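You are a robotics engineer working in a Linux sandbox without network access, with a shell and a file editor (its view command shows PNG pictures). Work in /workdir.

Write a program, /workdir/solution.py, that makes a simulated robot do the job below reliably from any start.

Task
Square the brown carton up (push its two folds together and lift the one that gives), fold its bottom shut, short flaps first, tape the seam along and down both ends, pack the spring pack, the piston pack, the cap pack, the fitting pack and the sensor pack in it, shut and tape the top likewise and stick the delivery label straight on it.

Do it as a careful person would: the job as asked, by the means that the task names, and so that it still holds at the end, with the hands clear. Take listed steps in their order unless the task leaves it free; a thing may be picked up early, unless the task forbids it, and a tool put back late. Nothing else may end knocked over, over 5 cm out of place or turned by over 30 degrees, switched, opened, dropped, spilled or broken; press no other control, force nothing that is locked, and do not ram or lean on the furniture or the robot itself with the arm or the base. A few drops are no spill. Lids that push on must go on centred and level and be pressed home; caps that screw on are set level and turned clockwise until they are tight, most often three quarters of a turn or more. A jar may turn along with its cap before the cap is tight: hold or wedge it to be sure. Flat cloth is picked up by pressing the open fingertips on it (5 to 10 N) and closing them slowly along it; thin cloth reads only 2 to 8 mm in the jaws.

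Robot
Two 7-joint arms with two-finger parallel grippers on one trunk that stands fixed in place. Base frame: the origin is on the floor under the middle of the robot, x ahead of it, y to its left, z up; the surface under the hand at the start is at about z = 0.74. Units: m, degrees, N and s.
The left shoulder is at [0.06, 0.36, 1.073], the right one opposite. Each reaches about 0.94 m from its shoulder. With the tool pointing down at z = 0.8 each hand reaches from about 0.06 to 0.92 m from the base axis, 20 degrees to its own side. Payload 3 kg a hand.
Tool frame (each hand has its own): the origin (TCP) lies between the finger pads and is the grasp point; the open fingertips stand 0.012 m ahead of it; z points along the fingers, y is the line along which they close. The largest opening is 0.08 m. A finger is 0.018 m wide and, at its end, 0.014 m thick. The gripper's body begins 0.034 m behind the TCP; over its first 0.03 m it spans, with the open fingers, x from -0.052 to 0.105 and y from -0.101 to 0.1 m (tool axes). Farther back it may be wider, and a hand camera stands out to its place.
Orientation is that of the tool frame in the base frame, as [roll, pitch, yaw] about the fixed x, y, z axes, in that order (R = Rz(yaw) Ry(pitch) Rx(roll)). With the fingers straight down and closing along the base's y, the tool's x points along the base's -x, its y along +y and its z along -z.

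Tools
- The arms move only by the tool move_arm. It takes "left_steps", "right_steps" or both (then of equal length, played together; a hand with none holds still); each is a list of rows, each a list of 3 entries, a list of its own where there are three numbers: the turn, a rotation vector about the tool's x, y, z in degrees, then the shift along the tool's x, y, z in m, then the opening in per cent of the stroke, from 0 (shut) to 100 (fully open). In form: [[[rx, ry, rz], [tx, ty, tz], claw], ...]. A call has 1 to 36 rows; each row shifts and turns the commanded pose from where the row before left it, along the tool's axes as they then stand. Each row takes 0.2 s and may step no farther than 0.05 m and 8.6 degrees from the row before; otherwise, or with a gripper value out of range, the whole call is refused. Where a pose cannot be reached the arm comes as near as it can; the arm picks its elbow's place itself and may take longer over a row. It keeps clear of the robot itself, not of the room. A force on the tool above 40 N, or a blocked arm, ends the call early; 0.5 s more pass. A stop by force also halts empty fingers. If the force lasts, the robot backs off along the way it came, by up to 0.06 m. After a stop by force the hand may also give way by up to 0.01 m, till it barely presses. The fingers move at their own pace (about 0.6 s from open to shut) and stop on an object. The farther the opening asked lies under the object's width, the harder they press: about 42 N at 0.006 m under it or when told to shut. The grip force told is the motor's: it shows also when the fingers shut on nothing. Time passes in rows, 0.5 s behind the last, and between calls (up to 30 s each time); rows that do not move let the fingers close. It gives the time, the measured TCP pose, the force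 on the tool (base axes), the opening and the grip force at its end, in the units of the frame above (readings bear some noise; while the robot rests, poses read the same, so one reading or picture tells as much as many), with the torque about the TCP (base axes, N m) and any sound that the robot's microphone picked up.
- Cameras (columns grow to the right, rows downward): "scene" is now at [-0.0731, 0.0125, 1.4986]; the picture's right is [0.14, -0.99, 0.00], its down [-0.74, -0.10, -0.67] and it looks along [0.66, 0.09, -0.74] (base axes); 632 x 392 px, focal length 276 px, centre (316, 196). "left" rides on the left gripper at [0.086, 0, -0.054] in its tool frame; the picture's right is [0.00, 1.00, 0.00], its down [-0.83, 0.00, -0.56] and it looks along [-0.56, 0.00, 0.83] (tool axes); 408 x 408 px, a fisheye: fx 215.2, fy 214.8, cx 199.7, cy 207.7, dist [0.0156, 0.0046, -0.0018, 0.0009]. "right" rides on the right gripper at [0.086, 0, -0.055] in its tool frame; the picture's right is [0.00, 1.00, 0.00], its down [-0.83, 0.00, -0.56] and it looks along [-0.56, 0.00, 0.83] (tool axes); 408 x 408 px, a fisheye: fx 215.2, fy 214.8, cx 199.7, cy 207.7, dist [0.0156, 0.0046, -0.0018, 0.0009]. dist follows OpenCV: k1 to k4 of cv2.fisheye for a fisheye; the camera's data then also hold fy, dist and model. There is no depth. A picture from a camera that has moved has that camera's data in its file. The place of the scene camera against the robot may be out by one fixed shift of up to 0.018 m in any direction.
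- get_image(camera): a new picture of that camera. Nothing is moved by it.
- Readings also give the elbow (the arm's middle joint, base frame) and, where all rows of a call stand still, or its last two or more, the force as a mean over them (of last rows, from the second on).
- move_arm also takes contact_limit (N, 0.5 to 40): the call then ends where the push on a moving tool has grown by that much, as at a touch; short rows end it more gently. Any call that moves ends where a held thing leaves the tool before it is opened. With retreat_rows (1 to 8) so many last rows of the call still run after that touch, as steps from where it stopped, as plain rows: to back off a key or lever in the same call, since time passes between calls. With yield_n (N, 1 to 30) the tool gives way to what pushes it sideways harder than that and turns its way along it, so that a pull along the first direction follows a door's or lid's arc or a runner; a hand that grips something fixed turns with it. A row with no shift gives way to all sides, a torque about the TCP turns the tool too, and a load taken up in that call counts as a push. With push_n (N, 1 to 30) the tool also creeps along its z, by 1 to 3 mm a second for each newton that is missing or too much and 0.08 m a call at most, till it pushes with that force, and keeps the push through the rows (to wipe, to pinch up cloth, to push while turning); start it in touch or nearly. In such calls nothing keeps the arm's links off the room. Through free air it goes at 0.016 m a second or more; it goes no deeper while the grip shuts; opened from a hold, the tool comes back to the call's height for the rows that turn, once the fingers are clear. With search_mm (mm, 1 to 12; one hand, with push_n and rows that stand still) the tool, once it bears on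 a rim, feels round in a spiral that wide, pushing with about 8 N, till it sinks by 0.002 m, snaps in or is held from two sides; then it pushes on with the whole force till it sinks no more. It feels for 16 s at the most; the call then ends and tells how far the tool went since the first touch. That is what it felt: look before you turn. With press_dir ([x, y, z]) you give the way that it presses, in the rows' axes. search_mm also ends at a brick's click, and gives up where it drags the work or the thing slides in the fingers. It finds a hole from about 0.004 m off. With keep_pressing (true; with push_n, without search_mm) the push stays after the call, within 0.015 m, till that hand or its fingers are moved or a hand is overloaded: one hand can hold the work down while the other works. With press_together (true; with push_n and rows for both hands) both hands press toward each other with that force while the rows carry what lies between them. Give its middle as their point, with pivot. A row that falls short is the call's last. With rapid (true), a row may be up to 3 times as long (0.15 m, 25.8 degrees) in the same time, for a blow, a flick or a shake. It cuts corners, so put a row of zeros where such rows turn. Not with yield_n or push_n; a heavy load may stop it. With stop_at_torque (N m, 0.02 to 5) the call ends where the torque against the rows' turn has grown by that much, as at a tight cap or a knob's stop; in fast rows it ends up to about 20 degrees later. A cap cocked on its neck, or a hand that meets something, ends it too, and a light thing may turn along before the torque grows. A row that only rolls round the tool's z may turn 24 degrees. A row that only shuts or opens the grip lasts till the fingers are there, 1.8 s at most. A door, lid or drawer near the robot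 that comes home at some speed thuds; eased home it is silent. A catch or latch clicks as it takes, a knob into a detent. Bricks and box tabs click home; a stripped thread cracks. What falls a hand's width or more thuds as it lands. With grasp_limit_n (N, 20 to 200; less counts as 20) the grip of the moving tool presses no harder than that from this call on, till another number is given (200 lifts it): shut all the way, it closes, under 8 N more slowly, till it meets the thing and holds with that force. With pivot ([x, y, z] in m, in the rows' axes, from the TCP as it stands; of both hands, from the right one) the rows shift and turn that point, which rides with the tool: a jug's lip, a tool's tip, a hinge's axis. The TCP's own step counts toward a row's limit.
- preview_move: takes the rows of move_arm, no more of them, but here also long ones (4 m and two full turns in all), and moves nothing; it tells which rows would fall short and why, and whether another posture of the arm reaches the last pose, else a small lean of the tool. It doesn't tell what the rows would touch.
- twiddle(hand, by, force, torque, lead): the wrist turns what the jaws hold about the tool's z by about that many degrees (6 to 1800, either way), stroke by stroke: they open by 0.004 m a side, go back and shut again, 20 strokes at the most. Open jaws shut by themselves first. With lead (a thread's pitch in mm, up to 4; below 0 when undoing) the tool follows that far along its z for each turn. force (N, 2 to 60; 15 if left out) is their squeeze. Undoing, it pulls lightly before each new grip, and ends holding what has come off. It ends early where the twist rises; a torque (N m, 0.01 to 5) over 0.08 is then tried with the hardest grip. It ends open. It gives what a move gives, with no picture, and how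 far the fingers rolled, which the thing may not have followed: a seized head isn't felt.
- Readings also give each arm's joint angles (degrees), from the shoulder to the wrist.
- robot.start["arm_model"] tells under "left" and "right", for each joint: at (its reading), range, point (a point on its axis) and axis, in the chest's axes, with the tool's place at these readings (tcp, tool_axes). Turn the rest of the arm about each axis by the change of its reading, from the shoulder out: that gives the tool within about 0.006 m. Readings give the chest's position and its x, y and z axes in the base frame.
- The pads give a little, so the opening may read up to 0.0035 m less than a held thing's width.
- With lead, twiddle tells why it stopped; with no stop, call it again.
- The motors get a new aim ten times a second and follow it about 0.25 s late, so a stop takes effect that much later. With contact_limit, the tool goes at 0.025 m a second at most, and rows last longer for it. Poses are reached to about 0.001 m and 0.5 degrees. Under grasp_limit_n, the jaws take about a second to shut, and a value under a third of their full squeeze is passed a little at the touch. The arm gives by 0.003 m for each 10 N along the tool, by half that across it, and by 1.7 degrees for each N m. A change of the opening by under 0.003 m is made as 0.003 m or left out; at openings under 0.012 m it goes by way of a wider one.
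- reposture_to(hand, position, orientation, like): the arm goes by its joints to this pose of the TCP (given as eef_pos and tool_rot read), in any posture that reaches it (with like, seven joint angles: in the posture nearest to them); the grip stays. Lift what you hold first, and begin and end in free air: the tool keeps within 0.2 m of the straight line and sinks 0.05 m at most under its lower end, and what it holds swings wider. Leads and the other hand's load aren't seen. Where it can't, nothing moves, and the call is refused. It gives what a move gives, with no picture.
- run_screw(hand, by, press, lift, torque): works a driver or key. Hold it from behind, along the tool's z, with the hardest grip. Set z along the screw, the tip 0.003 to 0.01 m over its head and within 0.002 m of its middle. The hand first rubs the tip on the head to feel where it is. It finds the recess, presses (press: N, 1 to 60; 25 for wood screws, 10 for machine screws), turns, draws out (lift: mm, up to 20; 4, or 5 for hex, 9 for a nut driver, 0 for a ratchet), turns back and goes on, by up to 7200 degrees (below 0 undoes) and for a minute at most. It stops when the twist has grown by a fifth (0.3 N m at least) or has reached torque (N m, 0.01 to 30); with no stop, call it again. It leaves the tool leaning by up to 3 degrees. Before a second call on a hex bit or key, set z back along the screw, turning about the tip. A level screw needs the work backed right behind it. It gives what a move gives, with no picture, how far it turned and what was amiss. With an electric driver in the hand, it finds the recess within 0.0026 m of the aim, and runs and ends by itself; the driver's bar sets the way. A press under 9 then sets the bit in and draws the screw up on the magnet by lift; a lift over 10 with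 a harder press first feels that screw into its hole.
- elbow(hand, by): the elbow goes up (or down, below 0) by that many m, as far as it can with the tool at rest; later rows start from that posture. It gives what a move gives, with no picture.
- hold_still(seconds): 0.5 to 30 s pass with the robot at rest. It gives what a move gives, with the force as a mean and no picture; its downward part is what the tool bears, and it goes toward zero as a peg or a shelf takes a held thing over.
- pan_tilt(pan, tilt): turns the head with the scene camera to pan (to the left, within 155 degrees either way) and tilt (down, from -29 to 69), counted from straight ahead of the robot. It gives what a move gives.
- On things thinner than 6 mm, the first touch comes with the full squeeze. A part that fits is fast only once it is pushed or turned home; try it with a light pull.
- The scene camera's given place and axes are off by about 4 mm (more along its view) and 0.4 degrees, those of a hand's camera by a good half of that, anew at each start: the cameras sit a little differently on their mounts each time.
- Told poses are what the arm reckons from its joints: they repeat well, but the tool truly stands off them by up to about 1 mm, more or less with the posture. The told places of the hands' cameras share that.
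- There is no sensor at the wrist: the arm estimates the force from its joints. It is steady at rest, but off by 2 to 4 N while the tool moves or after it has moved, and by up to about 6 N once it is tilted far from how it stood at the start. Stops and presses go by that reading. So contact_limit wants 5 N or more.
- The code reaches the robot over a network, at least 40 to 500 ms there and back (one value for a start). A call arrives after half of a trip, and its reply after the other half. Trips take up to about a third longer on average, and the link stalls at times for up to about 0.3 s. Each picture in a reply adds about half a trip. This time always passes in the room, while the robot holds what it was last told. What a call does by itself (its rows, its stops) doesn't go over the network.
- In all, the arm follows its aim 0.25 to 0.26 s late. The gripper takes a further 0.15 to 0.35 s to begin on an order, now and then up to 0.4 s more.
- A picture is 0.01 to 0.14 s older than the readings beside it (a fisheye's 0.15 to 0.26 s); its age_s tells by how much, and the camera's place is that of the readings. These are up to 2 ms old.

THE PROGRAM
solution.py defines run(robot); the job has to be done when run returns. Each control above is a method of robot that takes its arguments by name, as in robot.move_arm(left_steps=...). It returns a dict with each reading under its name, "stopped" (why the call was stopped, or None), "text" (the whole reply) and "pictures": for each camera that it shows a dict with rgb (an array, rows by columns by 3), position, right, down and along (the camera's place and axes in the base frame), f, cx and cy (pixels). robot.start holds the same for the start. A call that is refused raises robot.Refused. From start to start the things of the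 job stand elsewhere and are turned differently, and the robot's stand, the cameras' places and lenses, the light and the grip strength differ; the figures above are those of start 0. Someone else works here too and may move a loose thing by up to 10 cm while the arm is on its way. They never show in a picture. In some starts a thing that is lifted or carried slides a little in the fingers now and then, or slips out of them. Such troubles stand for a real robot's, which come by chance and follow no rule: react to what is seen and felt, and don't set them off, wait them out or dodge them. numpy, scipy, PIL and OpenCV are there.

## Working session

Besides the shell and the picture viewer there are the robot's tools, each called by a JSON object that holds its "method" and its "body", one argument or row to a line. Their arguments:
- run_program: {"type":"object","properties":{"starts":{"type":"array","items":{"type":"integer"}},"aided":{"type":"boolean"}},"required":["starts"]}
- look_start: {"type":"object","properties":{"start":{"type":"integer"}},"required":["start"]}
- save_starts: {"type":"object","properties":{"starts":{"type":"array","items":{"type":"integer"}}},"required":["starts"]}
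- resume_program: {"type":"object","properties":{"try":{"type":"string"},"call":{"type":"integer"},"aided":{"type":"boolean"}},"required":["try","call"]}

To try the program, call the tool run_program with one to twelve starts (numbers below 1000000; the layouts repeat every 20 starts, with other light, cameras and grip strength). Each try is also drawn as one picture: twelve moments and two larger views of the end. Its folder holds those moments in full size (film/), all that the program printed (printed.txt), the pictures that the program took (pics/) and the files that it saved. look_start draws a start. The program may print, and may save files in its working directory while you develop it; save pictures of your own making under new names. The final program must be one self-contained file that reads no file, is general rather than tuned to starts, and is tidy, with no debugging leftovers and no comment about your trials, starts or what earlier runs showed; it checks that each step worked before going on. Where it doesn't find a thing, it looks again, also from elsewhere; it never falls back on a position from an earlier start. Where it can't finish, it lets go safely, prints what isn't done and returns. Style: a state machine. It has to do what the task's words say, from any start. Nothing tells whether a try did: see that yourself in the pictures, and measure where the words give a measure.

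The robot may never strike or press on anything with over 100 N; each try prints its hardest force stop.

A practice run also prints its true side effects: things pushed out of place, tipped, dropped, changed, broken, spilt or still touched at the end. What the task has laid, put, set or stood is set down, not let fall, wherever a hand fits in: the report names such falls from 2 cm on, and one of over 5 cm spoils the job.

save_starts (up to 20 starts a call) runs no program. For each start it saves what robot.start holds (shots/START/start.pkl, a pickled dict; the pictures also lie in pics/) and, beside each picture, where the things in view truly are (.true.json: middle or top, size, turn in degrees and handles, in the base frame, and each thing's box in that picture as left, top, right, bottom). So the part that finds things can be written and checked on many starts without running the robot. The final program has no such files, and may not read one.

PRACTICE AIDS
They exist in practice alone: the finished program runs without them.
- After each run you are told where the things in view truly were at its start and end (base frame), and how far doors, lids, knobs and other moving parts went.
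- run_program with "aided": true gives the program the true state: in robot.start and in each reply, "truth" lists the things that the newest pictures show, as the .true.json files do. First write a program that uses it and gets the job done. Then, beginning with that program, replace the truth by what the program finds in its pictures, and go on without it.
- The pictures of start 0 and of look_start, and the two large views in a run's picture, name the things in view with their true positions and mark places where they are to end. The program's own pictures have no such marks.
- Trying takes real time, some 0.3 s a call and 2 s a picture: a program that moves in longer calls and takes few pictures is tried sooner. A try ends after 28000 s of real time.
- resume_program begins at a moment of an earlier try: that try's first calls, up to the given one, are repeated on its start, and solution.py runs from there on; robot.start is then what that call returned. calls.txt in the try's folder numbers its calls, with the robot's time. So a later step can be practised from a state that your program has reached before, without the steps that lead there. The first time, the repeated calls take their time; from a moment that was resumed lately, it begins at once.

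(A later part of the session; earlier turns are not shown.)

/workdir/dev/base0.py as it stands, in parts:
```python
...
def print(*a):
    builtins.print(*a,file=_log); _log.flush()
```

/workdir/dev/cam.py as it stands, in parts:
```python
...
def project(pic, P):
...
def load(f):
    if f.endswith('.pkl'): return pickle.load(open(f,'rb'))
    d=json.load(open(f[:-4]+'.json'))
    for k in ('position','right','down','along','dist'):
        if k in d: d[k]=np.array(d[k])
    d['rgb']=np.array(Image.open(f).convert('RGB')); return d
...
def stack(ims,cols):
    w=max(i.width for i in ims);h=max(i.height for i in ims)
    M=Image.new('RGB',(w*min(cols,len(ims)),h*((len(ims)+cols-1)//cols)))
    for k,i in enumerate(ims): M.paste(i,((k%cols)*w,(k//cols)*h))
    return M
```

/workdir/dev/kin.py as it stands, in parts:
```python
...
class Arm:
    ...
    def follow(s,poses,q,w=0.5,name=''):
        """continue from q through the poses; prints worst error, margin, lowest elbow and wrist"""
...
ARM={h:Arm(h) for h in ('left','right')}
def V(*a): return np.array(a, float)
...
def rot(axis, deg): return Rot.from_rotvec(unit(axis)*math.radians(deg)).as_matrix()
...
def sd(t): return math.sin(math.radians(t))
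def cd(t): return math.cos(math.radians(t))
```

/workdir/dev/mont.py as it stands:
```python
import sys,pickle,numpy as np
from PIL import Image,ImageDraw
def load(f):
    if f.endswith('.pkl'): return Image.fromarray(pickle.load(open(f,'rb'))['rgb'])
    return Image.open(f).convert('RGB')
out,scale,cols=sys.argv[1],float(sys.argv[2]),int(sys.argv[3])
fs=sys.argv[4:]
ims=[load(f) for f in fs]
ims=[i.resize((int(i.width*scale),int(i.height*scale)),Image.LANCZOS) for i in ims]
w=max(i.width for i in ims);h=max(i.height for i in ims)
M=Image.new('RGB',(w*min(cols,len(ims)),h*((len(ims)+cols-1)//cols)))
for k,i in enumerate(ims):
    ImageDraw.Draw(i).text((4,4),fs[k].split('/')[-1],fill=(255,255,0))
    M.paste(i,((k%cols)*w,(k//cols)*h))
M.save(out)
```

View /workdir/v/a.png

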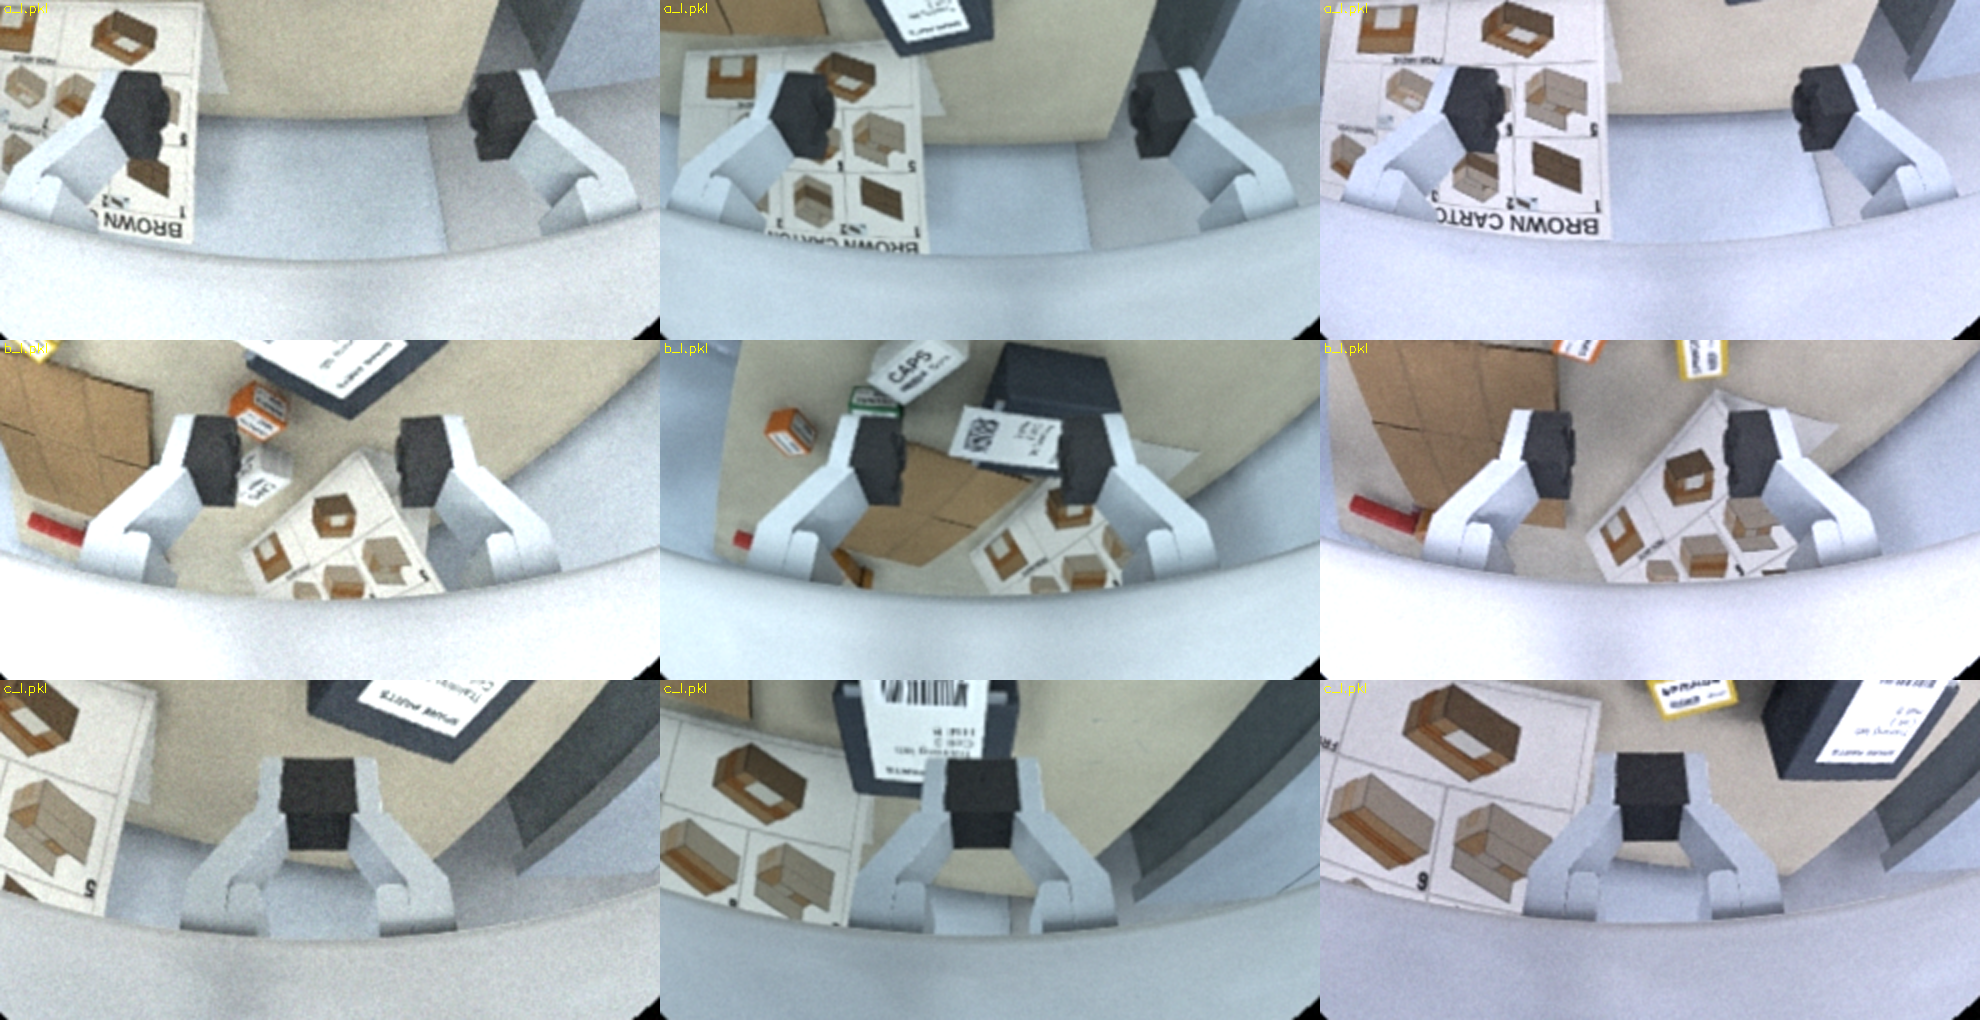

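```bash
cd /workdir; cat > /tmp/c.py <<'E'
import sys; sys.path.insert(0,'dev')
from cam import *
import glob
def tablecol(p):
    g=np.stack(np.meshgrid(np.arange(.45,.95,.01),np.arange(-.65,.3,.01),[.74]),-1).reshape(-1,3)
    uv=project(p,g); m=(uv[:,0]>20)&(uv[:,0]<388)&(uv[:,1]>20)&(uv[:,1]<255)
    L=np.log(cv2.GaussianBlur(p['rgb'].astype(np.float32),(0,0),1.5)+3)[uv[m,1].astype(int),uv[m,0].astype(int)]
    u=L[:,0]-L[:,2]; v=L[:,1]-(L[:,0]+L[:,2])/2
    H,ue,ve=np.histogram2d(u,v,[np.arange(-.3,1,.01),np.arange(-.2,.2,.01)])
    H=cv2.GaussianBlur(H,(0,0),1.5); out=[]
    for k in range(3):
        i,j=np.unravel_index(H.argmax(),H.shape); s=(abs(u-ue[i])<.04)&(abs(v-ve[j])<.03)
        out.append((round(ue[i],2),round(ve[j],2),int(np.exp(np.median(L[s]))) if s.any() else 0,int(s.sum()))); H[max(0,i-8):i+9]=0
    return out
for k in range(20):
    s=pickle.load(open(f'shots/{k}/start.pkl','rb'))
    for h in ('left','right'): print(k,h[0],[tuple(map(float,t)) for t in tablecol(s['pictures'][h])])
for d in sorted(glob.glob('runs/052*'))[:3]:
    for f in sorted(glob.glob(d+'/?_l.pkl')): print(f,[tuple(map(float,t)) for t in tablecol(load(f))])
E
python3 /tmp/c.py
```

```text
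0 l [(0.18, 0.03, 101.0, 783.0), (0.51, 0.05, 71.0, 476.0), (0.02, 0.0, 149.0, 258.0)]
0 r [(0.07, 0.05, 92.0, 1534.0), (0.41, 0.07, 70.0, 1031.0), (-0.02, 0.03, 102.0, 168.0)]
1 l [(-0.03, 0.05, 120.0, 734.0), (-0.3, 0.02, 94.0, 357.0), (0.3, 0.07, 88.0, 443.0)]
1 r [(0.02, 0.03, 119.0, 951.0), (0.35, 0.05, 87.0, 697.0), (-0.23, 0.01, 96.0, 626.0)]
2 l [(0.09, 0.05, 146.0, 1171.0), (0.42, 0.07, 91.0, 426.0), (-0.05, 0.02, 196.0, 266.0)]
2 r [(0.12, 0.04, 140.0, 1698.0), (0.45, 0.06, 89.0, 1057.0), (0.03, 0.02, 157.0, 288.0)]
3 l [(0.03, 0.04, 155.0, 791.0), (0.35, 0.06, 111.0, 419.0), (-0.23, 0.02, 133.0, 385.0)]
3 r [(0.1, 0.04, 123.0, 1388.0), (0.44, 0.06, 93.0, 1015.0), (-0.16, 0.01, 123.0, 731.0)]
4 l [(0.19, 0.05, 120.0, 899.0), (0.52, 0.06, 80.0, 328.0), (-0.06, 0.02, 101.0, 148.0)]
4 r [(0.19, 0.05, 115.0, 1248.0), (0.52, 0.06, 78.0, 1016.0), (-0.06, 0.02, 100.0, 187.0)]
5 l [(0.07, 0.05, 125.0, 1189.0), (0.39, 0.07, 84.0, 228.0), (-0.08, 0.02, 160.0, 186.0)]
5 r [(0.17, 0.04, 107.0, 1721.0), (0.5, 0.06, 73.0, 771.0), (0.02, 0.01, 138.0, 125.0)]
6 l [(0.09, 0.03, 111.0, 1490.0), (0.42, 0.05, 77.0, 241.0), (-0.17, 0.0, 87.0, 241.0)]
6 r [(0.02, 0.03, 179.0, 1119.0), (0.33, 0.04, 119.0, 890.0), (-0.22, 0.01, 128.0, 265.0)]
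7 l [(0.06, 0.04, 114.0, 998.0), (-0.05, 0.01, 134.0, 353.0), (-0.3, 0.0, 49.0, 49.0)]
7 r [(0.07, 0.02, 102.0, 1462.0), (0.41, 0.04, 80.0, 894.0), (-0.02, 0.0, 132.0, 368.0)]
8 l [(0.05, 0.05, 109.0, 892.0), (0.39, 0.06, 77.0, 238.0), (-0.21, 0.02, 86.0, 185.0)]
8 r [(0.1, 0.03, 102.0, 1634.0), (0.45, 0.05, 76.0, 992.0), (-0.15, 0.01, 94.0, 375.0)]
9 l [(0.05, 0.05, 98.0, 699.0), (0.38, 0.06, 71.0, 393.0), (-0.2, 0.02, 78.0, 179.0)]
9 r [(0.08, 0.03, 111.0, 1052.0), (0.42, 0.05, 82.0, 579.0), (-0.16, 0.01, 92.0, 214.0)]
10 l [(-0.02, 0.03, 109.0, 909.0), (-0.17, 0.0, 155.0, 250.0), (0.29, 0.04, 71.0, 207.0)]
10 r [(0.04, 0.02, 103.0, 1307.0), (0.38, 0.03, 74.0, 1048.0), (-0.26, -0.02, 26.0, 70.0)]
11 l [(0.11, 0.03, 117.0, 1436.0), (0.45, 0.05, 90.0, 447.0), (-0.05, 0.0, 145.0, 195.0)]
11 r [(0.11, 0.02, 95.0, 1770.0), (0.45, 0.04, 69.0, 993.0), (-0.07, -0.01, 113.0, 165.0)]
12 l [(0.1, 0.02, 124.0, 521.0), (-0.06, -0.01, 179.0, 248.0), (0.43, 0.04, 90.0, 173.0)]
12 r [(0.08, 0.02, 131.0, 1997.0), (0.42, 0.04, 95.0, 865.0), (-0.01, 0.0, 172.0, 677.0)]
13 l [(0.03, 0.02, 92.0, 1202.0), (-0.13, -0.01, 120.0, 177.0), (0.37, 0.04, 71.0, 139.0)]
13 r [(0.06, 0.03, 92.0, 1277.0), (0.41, 0.05, 72.0, 919.0), (-0.1, 0.0, 110.0, 115.0)]
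14 l [(-0.02, 0.01, 76.0, 1246.0), (0.32, 0.03, 49.0, 392.0), (-0.16, -0.01, 117.0, 258.0)]
14 r [(-0.03, 0.0, 92.0, 1239.0), (0.31, 0.02, 60.0, 1007.0), (-0.17, -0.03, 133.0, 226.0)]
15 l [(0.05, 0.01, 125.0, 893.0), (0.38, 0.03, 84.0, 318.0), (-0.09, -0.02, 165.0, 248.0)]
15 r [(0.03, 0.03, 104.0, 1383.0), (0.37, 0.04, 78.0, 1047.0), (-0.22, 0.0, 92.0, 298.0)]
16 l [(0.18, 0.04, 93.0, 1346.0), (0.52, 0.06, 64.0, 259.0), (0.02, 0.01, 112.0, 182.0)]
16 r [(0.2, 0.04, 98.0, 1135.0), (0.54, 0.06, 65.0, 1007.0), (-0.05, 0.01, 79.0, 278.0)]
17 l [(0.07, 0.03, 127.0, 1169.0), (0.39, 0.05, 89.0, 653.0), (-0.08, 0.0, 168.0, 162.0)]
17 r [(0.04, 0.01, 112.0, 1788.0), (0.37, 0.03, 83.0, 1030.0), (-0.1, -0.02, 158.0, 139.0)]
18 l [(0.12, 0.03, 120.0, 497.0), (0.45, 0.04, 86.0, 406.0), (-0.12, 0.0, 94.0, 114.0)]
18 r [(0.1, 0.02, 124.0, 1329.0), (0.44, 0.04, 98.0, 985.0), (-0.14, 0.0, 119.0, 358.0)]
19 l [(0.04, 0.03, 123.0, 1520.0), (0.37, 0.05, 85.0, 305.0), (-0.1, 0.0, 158.0, 164.0)]
19 r [(-0.03, 0.04, 112.0, 1316.0), (0.31, 0.06, 72.0, 1003.0), (-0.17, 0.01, 142.0, 123.0)]
runs/052_start25/a_l.pkl [(0.11, 0.04, 125.0, 1961.0), (0.45, 0.06, 93.0, 399.0), (0.02, 0.02, 144.0, 366.0)]
runs/052_start25/b_l.pkl [(0.11, 0.04, 134.0, 1015.0), (-0.05, 0.01, 174.0, 194.0), (-0.21, 0.0, 56.0, 78.0)]
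runs/052_start25/c_l.pkl [(0.11, 0.04, 119.0, 1110.0), (-0.04, 0.01, 162.0, 297.0), (0.46, 0.06, 88.0, 128.0)]
runs/052_start28/a_l.pkl [(0.03, 0.06, 110.0, 1493.0), (0.36, 0.07, 74.0, 822.0), (-0.23, 0.03, 85.0, 280.0)]
runs/052_start28/b_l.pkl [(0.04, 0.06, 111.0, 978.0), (-0.24, 0.03, 89.0, 200.0), (-0.12, 0.03, 118.0, 109.0)]
runs/052_start28/c_l.pkl [(0.03, 0.06, 108.0, 1042.0), (0.37, 0.07, 73.0, 347.0), (-0.12, 0.02, 143.0, 214.0)]
runs/052_start30/a_l.pkl [(0.03, -0.02, 128.0, 1466.0), (0.36, 0.0, 87.0, 902.0), (-0.06, -0.04, 152.0, 395.0)]
runs/052_start30/b_l.pkl [(0.04, -0.01, 124.0, 765.0), (-0.11, -0.04, 170.0, 249.0), (0.36, 0.0, 84.0, 171.0)]
runs/052_start30/c_l.pkl [(0.03, -0.01, 121.0, 889.0), (0.37, 0.0, 80.0, 465.0), (-0.06, -0.03, 137.0, 257.0)]
```

```bash
cd /workdir; cat > /tmp/c2.py <<'E'
import sys; sys.path.insert(0,'dev'); exec(open('/tmp/c.py').read().split('for k in range(20)')[0])
import matplotlib; matplotlib.use('Agg')
E
python3 -c "import matplotlib" ; cat > /tmp/c2.py <<'E'
import sys; sys.path.insert(0,'dev'); exec(open('/tmp/c.py').read().split('for k in range(20)')[0])
ims=[]; S=np.zeros((600,900,3),np.uint8)
fs=['runs/052_start25/a_l.pkl','runs/052_start34/a_l.pkl','runs/052_start30/a_r.pkl','runs/049_start13/s7.pkl']
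for f in fs:
    p=load(f); t=tablecol(p)[0] if '049' not in f else (.03,.02,100)
    L=np.log(cv2.GaussianBlur(p['rgb'].astype(np.float32),(0,0),1.0)+3)
    u=L[...,0]-L[...,2]-t[0]; v=L[...,1]-(L[...,0]+L[...,2])/2-t[1]
    ims.append(np.vstack([p['rgb'],np.clip(128+u*250,0,255).astype(np.uint8)[...,None].repeat(3,2),np.clip(np.hypot(u,v*1.5)*900,0,255).astype(np.uint8)[...,None].repeat(3,2)]))
    x=np.clip((u*250+350).astype(int),0,899); y=np.clip((300-v*400).astype(int),0,599); m=np.zeros(u.shape,bool); m[30:260,30:380]=1
    S[y[m],x[m]]=np.clip(p['rgb'][m]*1.8,0,255)
for a in np.arange(-1.25,2.1,.25): cv2.putText(S,'%g'%a,(int(a*250+350),590),0,.4,(255,255,255))
for a in np.arange(-.7,.8,.1): cv2.putText(S,'%.1f'%a,(0,int(300-a*400)),0,.4,(255,255,255))
Image.fromarray(np.hstack(ims)).save('v/a.png'); Image.fromarray(S).save('v/b.png')
E
python3 /tmp/c2.py
```

```text
Traceback (most recent call last):
  File "<string>", line 1, in <module>
    import matplotlib
ModuleNotFoundError: No module named 'matplotlib'
```

View /workdir/v/a.png

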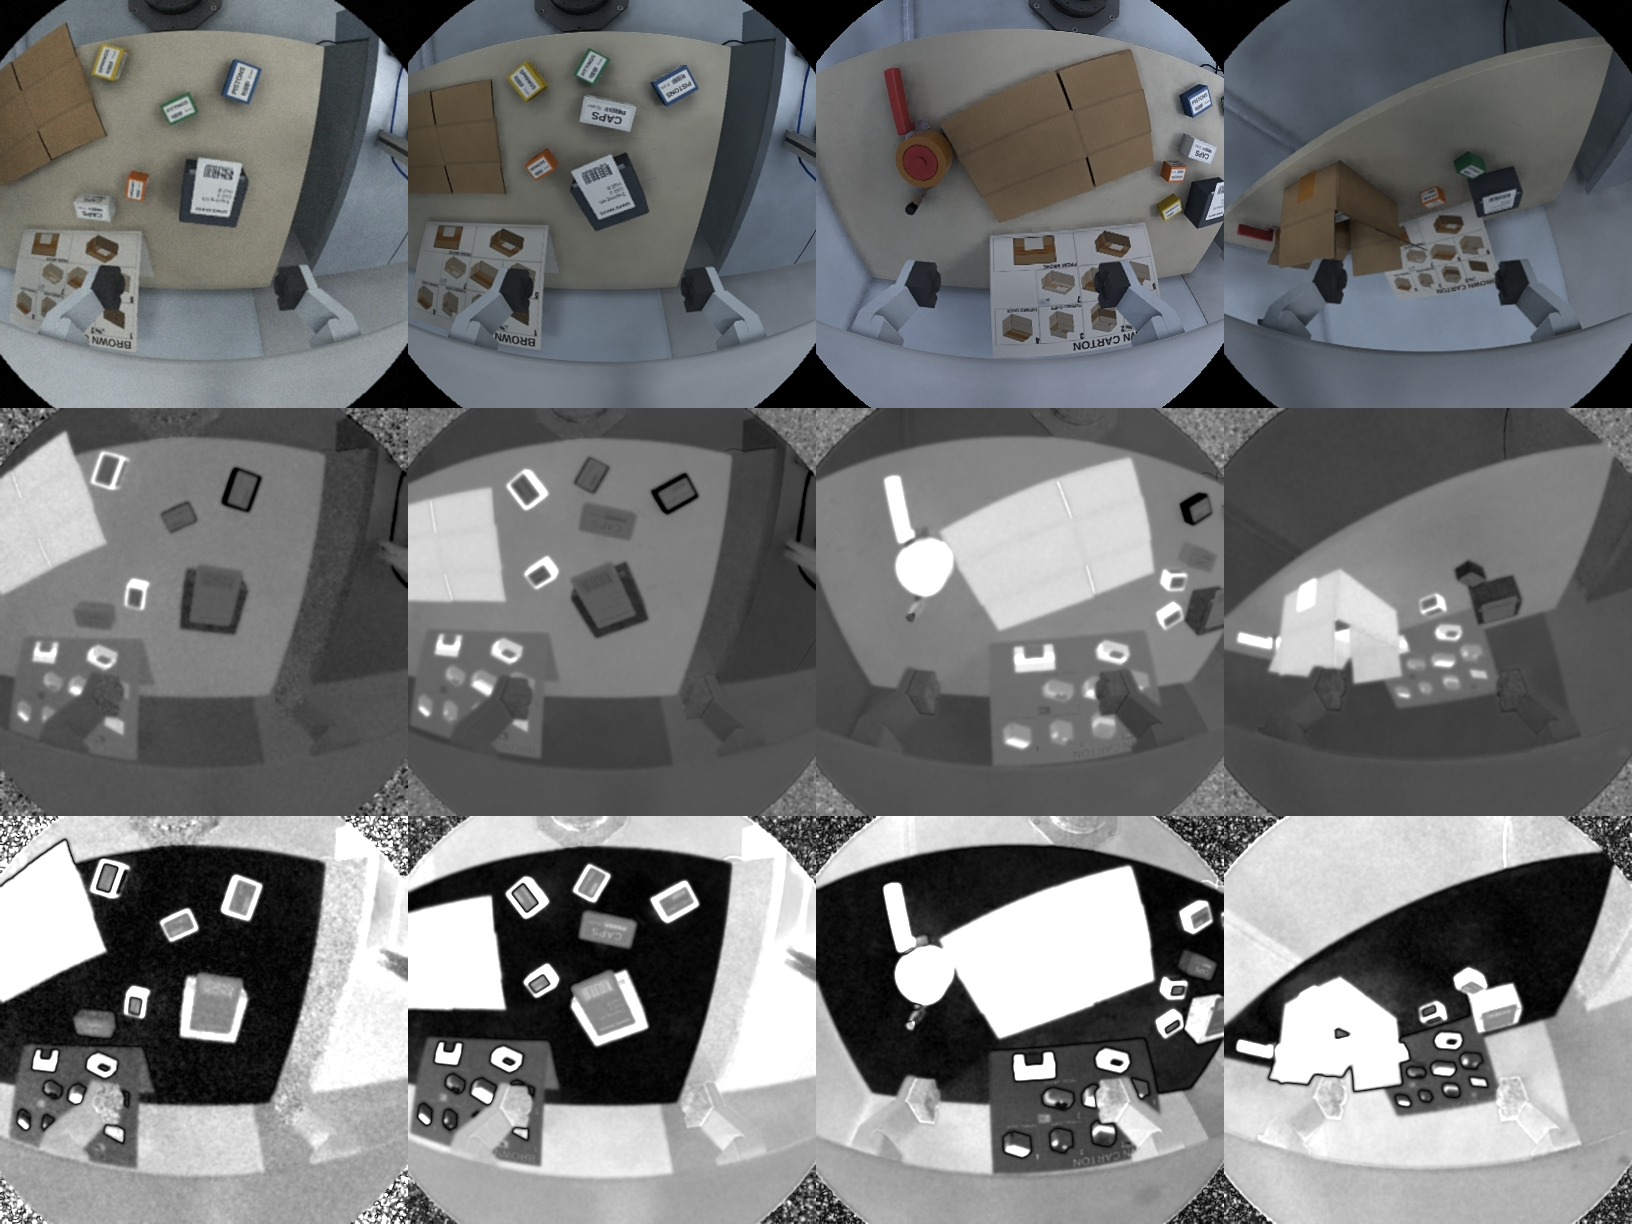

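View /workdir/v/b.png

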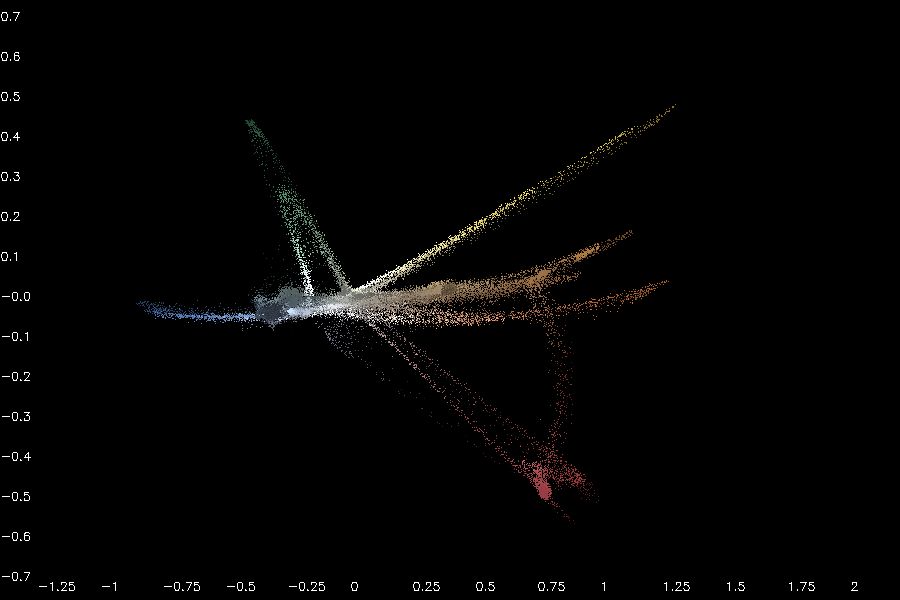

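```bash
cd /workdir
cat > /tmp/ik1.py <<'E'
import sys; sys.path.insert(0,'dev')
from kin import *
ROLLER=V(-0.1795,-0.034,-0.002)
def gun(c,t,lam):
    u=-Z*cd(lam)-t*sd(lam); v=-t*cd(lam)+Z*sd(lam); R=np.column_stack([-u,v,np.cross(-u,v)])
    return (c-R@ROLLER,R@rot(Y,-18))
A=ARM['right']
for top in (.9255,.8475):
  for psi in (0,10,20):
    for cy in (-.08,-.14,-.2):
      out=[]
      for cx in (.54,.57,.60,.63,.66):
        a=V(cd(psi),sd(psi),0); C=V(cx,cy,top)
        W=[(V(.6,-.45,1.0),np.diag([-1.,1,-1])),gun(C+.14*a-.055*Z,-a,5)]
        q,e0,m0,Q=A.follow(W,A.q0)
        W=[gun(C+.007*Z,-a,8),gun(C-.12*a+.007*Z,-a,20),gun(C-.144*a-.012*Z,-a,82),gun(C-.144*a-.05*Z,-a,82)]
        q,e,m,Q=A.follow(W,q)
        out.append('%d/%d %s'%(m0,m,'X' if e>.003 else ' ')+str(np.round(q[[1,3,5]]).astype(int)))
      print(top,psi,cy,' | '.join(out))
E
python3 /tmp/ik1.py
```

```text
0.9255 0 -0.08 43/1  [-92 171  12] | 43/1  [-80 171  20] | 43/1  [-66 171  29] | 43/1  [-34 171  55] | 43/1  [ -2 171  80]
0.9255 0 -0.14 43/1 X[-92 171  -8] | 43/1  [-94 171  -6] | 43/1  [-94 170  -4] | 43/2  [-87 171   3] | 43/1  [-43 171  45]
0.9255 0 -0.2 43/4 X[-88 168 175] | 43/3 X[-18 169  87] | 43/5 X[ 13 168  97] | 43/1 X[  2 173  89] | 43/2 X[-25 171  63]
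0.9255 10 -0.08 43/2 X[-60 172  26] | 43/2 X[-87 171  -1] | 43/3 X[-82 171   5] | 43/1 X[-40 171  47] | 38/3  [  0 168  85]
0.9255 10 -0.14 43/1 X[-36 173 126] | 43/1 X[ -8 173 102] | 43/2 X[ -3 172  92] | 43/1 X[ -6 173  93] | 41/3  [  0 168  88]
0.9255 10 -0.2 43/2 X[-68 171 151] | 43/1 X[-79 173 166] | 43/1 X[-64 172 151] | 43/1  [ -1 170  91] | 42/6  [  2 165  91]
0.9255 20 -0.08 43/1 X[-23 173 112] | 43/1 X[-31 173 119] | 43/1  [ -1 170  89] | 37/6  [  2 165  90] | 17/4  [ 77 167  31]
0.9255 20 -0.14 43/1  [-63 171 149] | 43/1  [ -3 171  94] | 43/4  [  1 167  93] | 41/9  [  4 162  93] | 7/7 X[ 76  13 145]
0.9255 20 -0.2 43/1  [ -1 170  95] | 43/5  [  1 166  96] | 43/9  [  4 162  96] | 42/14  [  7 158  97] | 23/18  [ 13 154  89]
0.8475 0 -0.08 43/1  [-82 168  26] | 43/1  [-65 168  42] | 43/1 X[ 37 168  69] | 43/2  [ 21 167  87] | 43/6  [ 21 163  85]
0.8475 0 -0.14 43/1 X[-97 171 -10] | 43/1 X[-97 170  -6] | 43/1  [-87 171   6] | 43/1 X[ 35 168  64] | 43/4  [ 20 166  87]
0.8475 0 -0.2 43/4 X[ 36 170 100] | 43/4 X[ 30 169  90] | 43/1 X[-25 173  73] | 43/1 X[ 31 169  65] | 43/4  [ 20 166  88]
0.8475 10 -0.08 43/1 X[-98 156 -16] | 43/1 X[-61 171  32] | 43/1  [ 20 168  87] | 43/5  [ 20 164  86] | 33/9  [ 21 160  84]
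0.8475 10 -0.14 43/1 X[ 27 173 101] | 43/2 X[ 28 172 108] | 43/1  [ 19 168  88] | 43/5  [ 20 164  87] | 36/9  [ 21 160  86]
0.8475 10 -0.2 43/1 X[-73 170 154] | 43/1 X[ 35 168 113] | 43/3  [ 20 166  89] | 43/7  [ 21 162  89] | 36/11  [ 22 158  88]
0.8475 20 -0.08 43/2 X[ 40 169 121] | 43/3  [ 20 166  87] | 42/8  [ 21 162  87] | 32/12  [ 22 158  86] | 12/9  [ 81 161  30]
0.8475 20 -0.14 43/1  [ 20 167  88] | 43/6  [ 20 164  88] | 43/10  [ 21 160  89] | 36/14  [ 22 156  89] | 14/14 X[ 83  21 146]
0.8475 20 -0.2 43/6  [ 21 163  90] | 43/10  [ 22 159  91] | 43/14  [ 23 156  92] | 37/18  [ 24 152  92] | 8/8 X[ 85  15 142]
```

```bash
cd /workdir; cut -c1-220 runs/019*/log.txt; cut -c1-250 runs/021*/log.txt | grep -v "^  " ; python3 dev/mont.py v/a.png 0.6 4 runs/019*/film/*
```

```text
start t=68.8 FL [1.6, -0.3, -0.4] FR [1.0, -0.6, 1.1] C=[0.568, -0.181, 0.742] yaw -84 tilt 0 right_wall=135
up 2 t=70.4 FL [1.8, -0.1, 0.8] FR [1.3, -1.9, -0.4] C=[0.567, -0.172, 0.742] yaw -84 tilt 0 right_wall=124.8
up 16 t=71.8 FL [0.9, 0.3, -0.7] FR [0.7, -0.1, -2.2] C=[0.566, -0.161, 0.742] yaw -84 tilt 0 left_wall=75.6 right_wall=75.6
wait t=75.4 FL [1.7, 0.9, -0.8] FR [0.3, -0.4, -0.8] C=[0.566, -0.161, 0.742] yaw -84 tilt 0 left_wall=74.2 right_wall=74.2
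wait t=79.2 FL [1.8, 0.8, -0.7] FR [0.2, -0.4, -0.7] C=[0.566, -0.161, 0.742] yaw -84 tilt 0 left_wall=74.2 right_wall=74.2
wait t=83.0 FL [1.8, 0.9, -0.7] FR [0.4, -0.3, -0.6] C=[0.566, -0.161, 0.742] yaw -84 tilt 0 left_wall=74.2 right_wall=74.2
wait t=86.8 FL [1.8, 0.9, -0.7] FR [0.4, -0.3, -0.8] C=[0.566, -0.161, 0.742] yaw -84 tilt 0 left_wall=74.2 right_wall=74.2
real 28.278472423553467
before t=82.7 stop= None
in t=84.9 FL [0.7, 1.2, 1.4] FR [0.7, -0.8, -1.0] C=[0.566, -0.161, 0.742] yaw -84 tilt 0 left_wall=74.2
grip left 0 0.0032 22.5
grip t=86.7 FL [0.4, 1.2, 1.3] FR [0.7, -0.8, -0.9] C=[0.566, -0.161, 0.742] yaw -84 tilt 0 left_wall=74.2
lifted t=88.9 FL [0.8, 2.0, -1.0] FR [0.3, -0.6, -0.2] C=[0.543, -0.155, 0.815] yaw -84 tilt 17 back_B=1.4 left_wall=74.8
hanging t=92.8 FL [1.7, 0.2, -0.9] FR [0.7, 0.5, -1.2] C=[0.459, -0.106, 0.902] yaw -84 tilt 87 back_B=-2.3 left_wall=75.6
hang t=94.5 stop= None
yawed t=97.6 FL [1.0, -0.5, -0.5] FR [0.5, 0.0, -0.1] C=[0.594, -0.206, 0.892] yaw -1 tilt 87 back_B=-2.3 left_wall=74.3
down t=99.4 FL [1.4, 2.6, 3.5] FR [0.7, -0.1, -0.1] C=[0.596, -0.21, 0.871] yaw 0 tilt 90 left_wall=74.1
 t=99.4 stop= None
grip left 0 0.0403 0.1
free t=104.4 FL [1.0, 0.3, -0.1] FR [0.4, 0.2, -0.7] C=[0.596, -0.21, 0.871] yaw 0 tilt 90 left_wall=74.1 right_wall=74.1
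real 50.58987736701965
```

View /workdir/v/a.png

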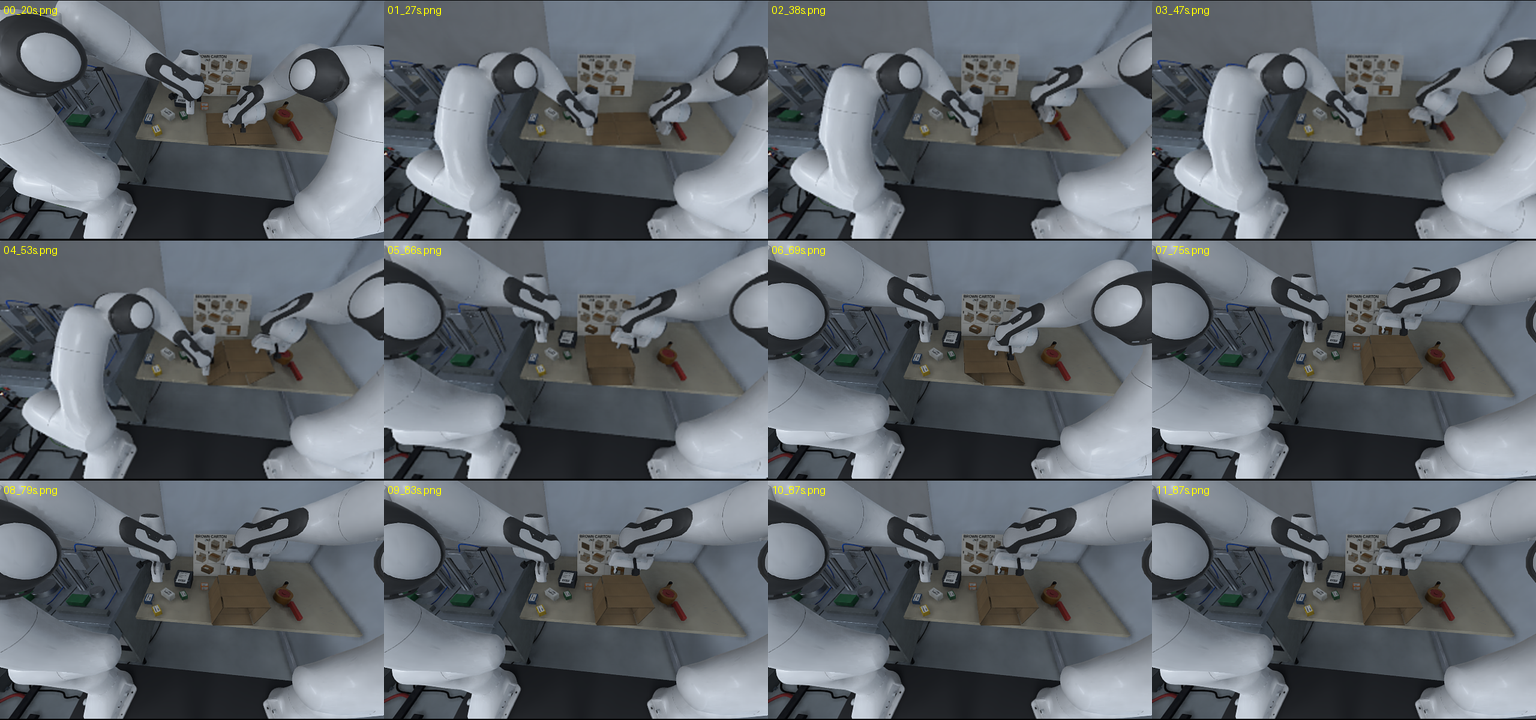

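```bash
cd /workdir; cut -c1-200 runs/018*/log.txt; cat dev/ex6.py
```

```text
down t=27.1 FL [1.2, 2.1, -0.6] FR [0.9, -0.2, 0.0] C=[0.562, -0.138, 0.742] yaw -84 tilt 0 left_wall=2
squeeze 2 0.015 t=28.3 FL [-1.6, 14.7, 4.1] FR [3.3, -17.7, -1.4] C=[0.561, -0.131, 0.742] yaw -84 tilt 0 left_wall=2
squeeze 2 0.026 t=29.4 FL [-4.4, 25.5, 7.1] FR [4.7, -29.4, 1.3] C=[0.562, -0.126, 0.742] yaw -84 tilt 0 left_wall=2.5
squeeze 2.5 0.026 t=30.2 FL [-4.1, 25.5, 6.6] FR [4.8, -28.6, 0.5] C=[0.562, -0.126, 0.742] yaw -84 tilt 0 left_wall=2.6
squeeze 3 0.026 t=31.0 FL [-3.9, 25.4, 6.4] FR [4.9, -27.9, -0.1] C=[0.562, -0.126, 0.742] yaw -84 tilt 0 left_wall=3.4
squeeze 4 0.026 t=31.8 FL [-4.0, 25.8, 6.5] FR [5.4, -27.0, 0.5] C=[0.562, -0.125, 0.742] yaw -84 tilt 0 left_wall=4.6
squeeze 6 0.026 t=32.6 FL [-3.8, 25.6, 5.9] FR [4.8, -25.9, 0.8] C=[0.562, -0.125, 0.742] yaw -84 tilt 0 left_wall=6.4
squeeze 10 0.022 t=33.6 FL [-2.4, 24.2, 5.6] FR [5.5, -20.9, 0.1] C=[0.562, -0.126, 0.742] yaw -84 tilt 0 left_wall=10.9
squeeze 20 0.014 t=35.1 FL [0.2, 15.7, 3.0] FR [3.2, -13.9, 1.3] C=[0.562, -0.131, 0.742] yaw -84 tilt 0 left_wall=21
squeeze 30 0.008 t=36.5 FL [0.5, 9.2, 0.7] FR [1.4, -8.8, 0.7] C=[0.562, -0.134, 0.742] yaw -84 tilt 0 left_wall=30.6
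squeeze 45 0.005 t=38.1 FL [0.3, 7.1, -1.8] FR [1.6, -5.4, 2.5] C=[0.561, -0.136, 0.742] yaw -84 tilt 0 left_wall=45.4
squeeze 30 0 t=39.9 FL [0.5, 2.9, -1.3] FR [1.3, -1.4, 1.8] C=[0.561, -0.138, 0.742] yaw -84 tilt 0 left_wall=29.3
squeeze 15 0 t=41.8 FL [0.8, 2.1, -0.9] FR [1.8, -0.5, 0.7] C=[0.561, -0.137, 0.742] yaw -84 tilt 0 left_wall=12.4
squeeze 10 -0.01 t=43.0 FL [0.9, 2.1, -0.9] FR [2.0, -1.8, -0.1] C=[0.561, -0.137, 0.742] yaw -84 tilt 0 left_wall=12.4
nest t=47.5 FL [0.7, 1.4, 0.2] FR [0.1, -1.5, -2.0] C=[0.561, -0.138, 0.742] yaw -84 tilt 0 left_wall=11.9
lift 30 t=50.1 FL [0.1, 4.4, 0.4] FR [3.2, -6.9, 1.7] C=[0.561, -0.135, 0.742] yaw -84 tilt 0 left_wall=28.7
lift 50 t=52.7 FL [0.4, 6.9, -0.8] FR [1.6, -7.2, 4.9] C=[0.562, -0.134, 0.742] yaw -84 tilt 0 left_wall=47.7
lift 60 t=54.3 FL [-0.3, 10.2, 4.4] FR [0.7, -12.4, 5.7] C=[0.562, -0.134, 0.742] yaw -84 tilt 0 left_wall=57
lift 70 t=56.0 FL [-3.1, 8.9, 12.1] FR [1.3, -13.4, 8.0] C=[0.562, -0.134, 0.742] yaw -84 tilt 0 left_wall=67.3
lift 80 t=57.6 FL [-1.3, 12.3, 12.6] FR [-0.1, -12.2, 13.8] C=[0.562, -0.134, 0.742] yaw -84 tilt 0 left_wall=77.6
lift 90 t=59.2 FL [-0.9, 14.1, 9.3] FR [-6.6, -9.2, 30.2] C=[0.562, -0.134, 0.742] yaw -84 tilt 0 left_wall=87.2
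left off t=61.0 FL [1.6, -0.5, -0.1] FR [-5.0, -4.7, 29.6] C=[0.562, -0.134, 0.742] yaw -84 tilt 0 left_wall=88.4 right_wall=88.4
over 105 t=65.6 FL [0.5, 0.8, -2.1] FR [-4.2, 2.7, 32.8] C=[0.562, -0.134, 0.742] yaw -84 tilt 0 left_wall=101.9 right_wall=101.9
over 120 t=67.2 FL [1.6, -0.3, -0.4] FR [1.4, 0.3, 0.6] C=[0.564, -0.154, 0.742] yaw -84 tilt 0 left_wall=125.3 right_wall=125.3
over 135 t=68.8 FL [1.6, -0.3, -0.4] FR [1.0, -0.6, 1.1] C=[0.568, -0.181, 0.742] yaw -84 tilt 0 left_wall=135 right_wall=135
STOP t=70.5 stop= stopped in row 5 (right hand): the force on the tool passed its limit at 49 N (the readings are from after the stop); the commanded pose is now the measured one
    left [0.5244, 0.2298, 1.003] [-179.9, -0.1, 96.1] F [0.5, 1.4, -0.2] T [-0.03, 0.14, -0.15] o 0.0448 0.0 [-15.8, -7.1, 31.2, 136.4, 4.7, 49.9, -71.7]
    right [0.5691, -0.1753, 0.8672] [172.0, 0.8, -173.4] F [-0.3, 1.0, 1.2] T [-0.09, -0.02, 0.0] o 0.0739 1.1 [6.4, 17.3, 12.3, 130.9, 8.0, 30.0, 4.6]
STOP t=70.5 stopped in row 5 (right hand): the force on the tool passed  FL [0.5, 1.4, -0.2] FR [-0.3, 1.0, 1.2] C=[0.569, -0.179, 0.742] yaw -84 tilt 0 right_wall=135
Traceback (most recent call last):
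  File "solution.py", line 114, in run
    try: main(robot)
         ~~~~^^^^^^^
  File "solution.py", line 159, in main
    b.go(right=[nest(cc(t),t,0.002,np.interp(t,[90,120],[-0.004,-0.002]),np.interp(t,[110,150],[15,4]),np.interp(t,[120,150],[0.06,0.06])) for t in ts]); allang(b,'over %d'%t1)
    ~~~~^^^^^^^^^^^^^^^^^^^^^^^^^^^^^^^^^^^^^^^^^^^^^^^^^^^^^^^^^^^^^^^^^^^^^^^^^^^^^^^^^^^^^^^^^^^^^^^^^^^^^^^^^^^^^^^^^^^^^^^^^^^^^^^^^^^^^^^^^^^^^^^^
  File "solution.py", line 61, in go
    s.show('STOP'); s.angles('STOP'); s.look('scene','sstop'); raise RuntimeError(s.last['stopped'])
                                                               ^^^^^^^^^^^^^^^^^^^^^^^^^^^^^^^^^^^^^
RuntimeError: stopped in row 5 (right hand): the force on the tool passed its limit at 49 N (the readings are from after the stop); the commanded pose is now the measured one

real 95.26695609092712
def main(robot):
    b=Bot(robot)
    b.look('scene'); allang(b,'start')
    p,R=b.pose('right')
    b.go(right=(p+0.02*Z,R,0.08)); allang(b,'up 2')
    b.go(right=(p+0.16*Z,R,0.08)); allang(b,'up 16')
    for i in range(4):
        b.wait(3); b.look('scene'); allang(b,'wait')
    b.look('scene','s0')
```

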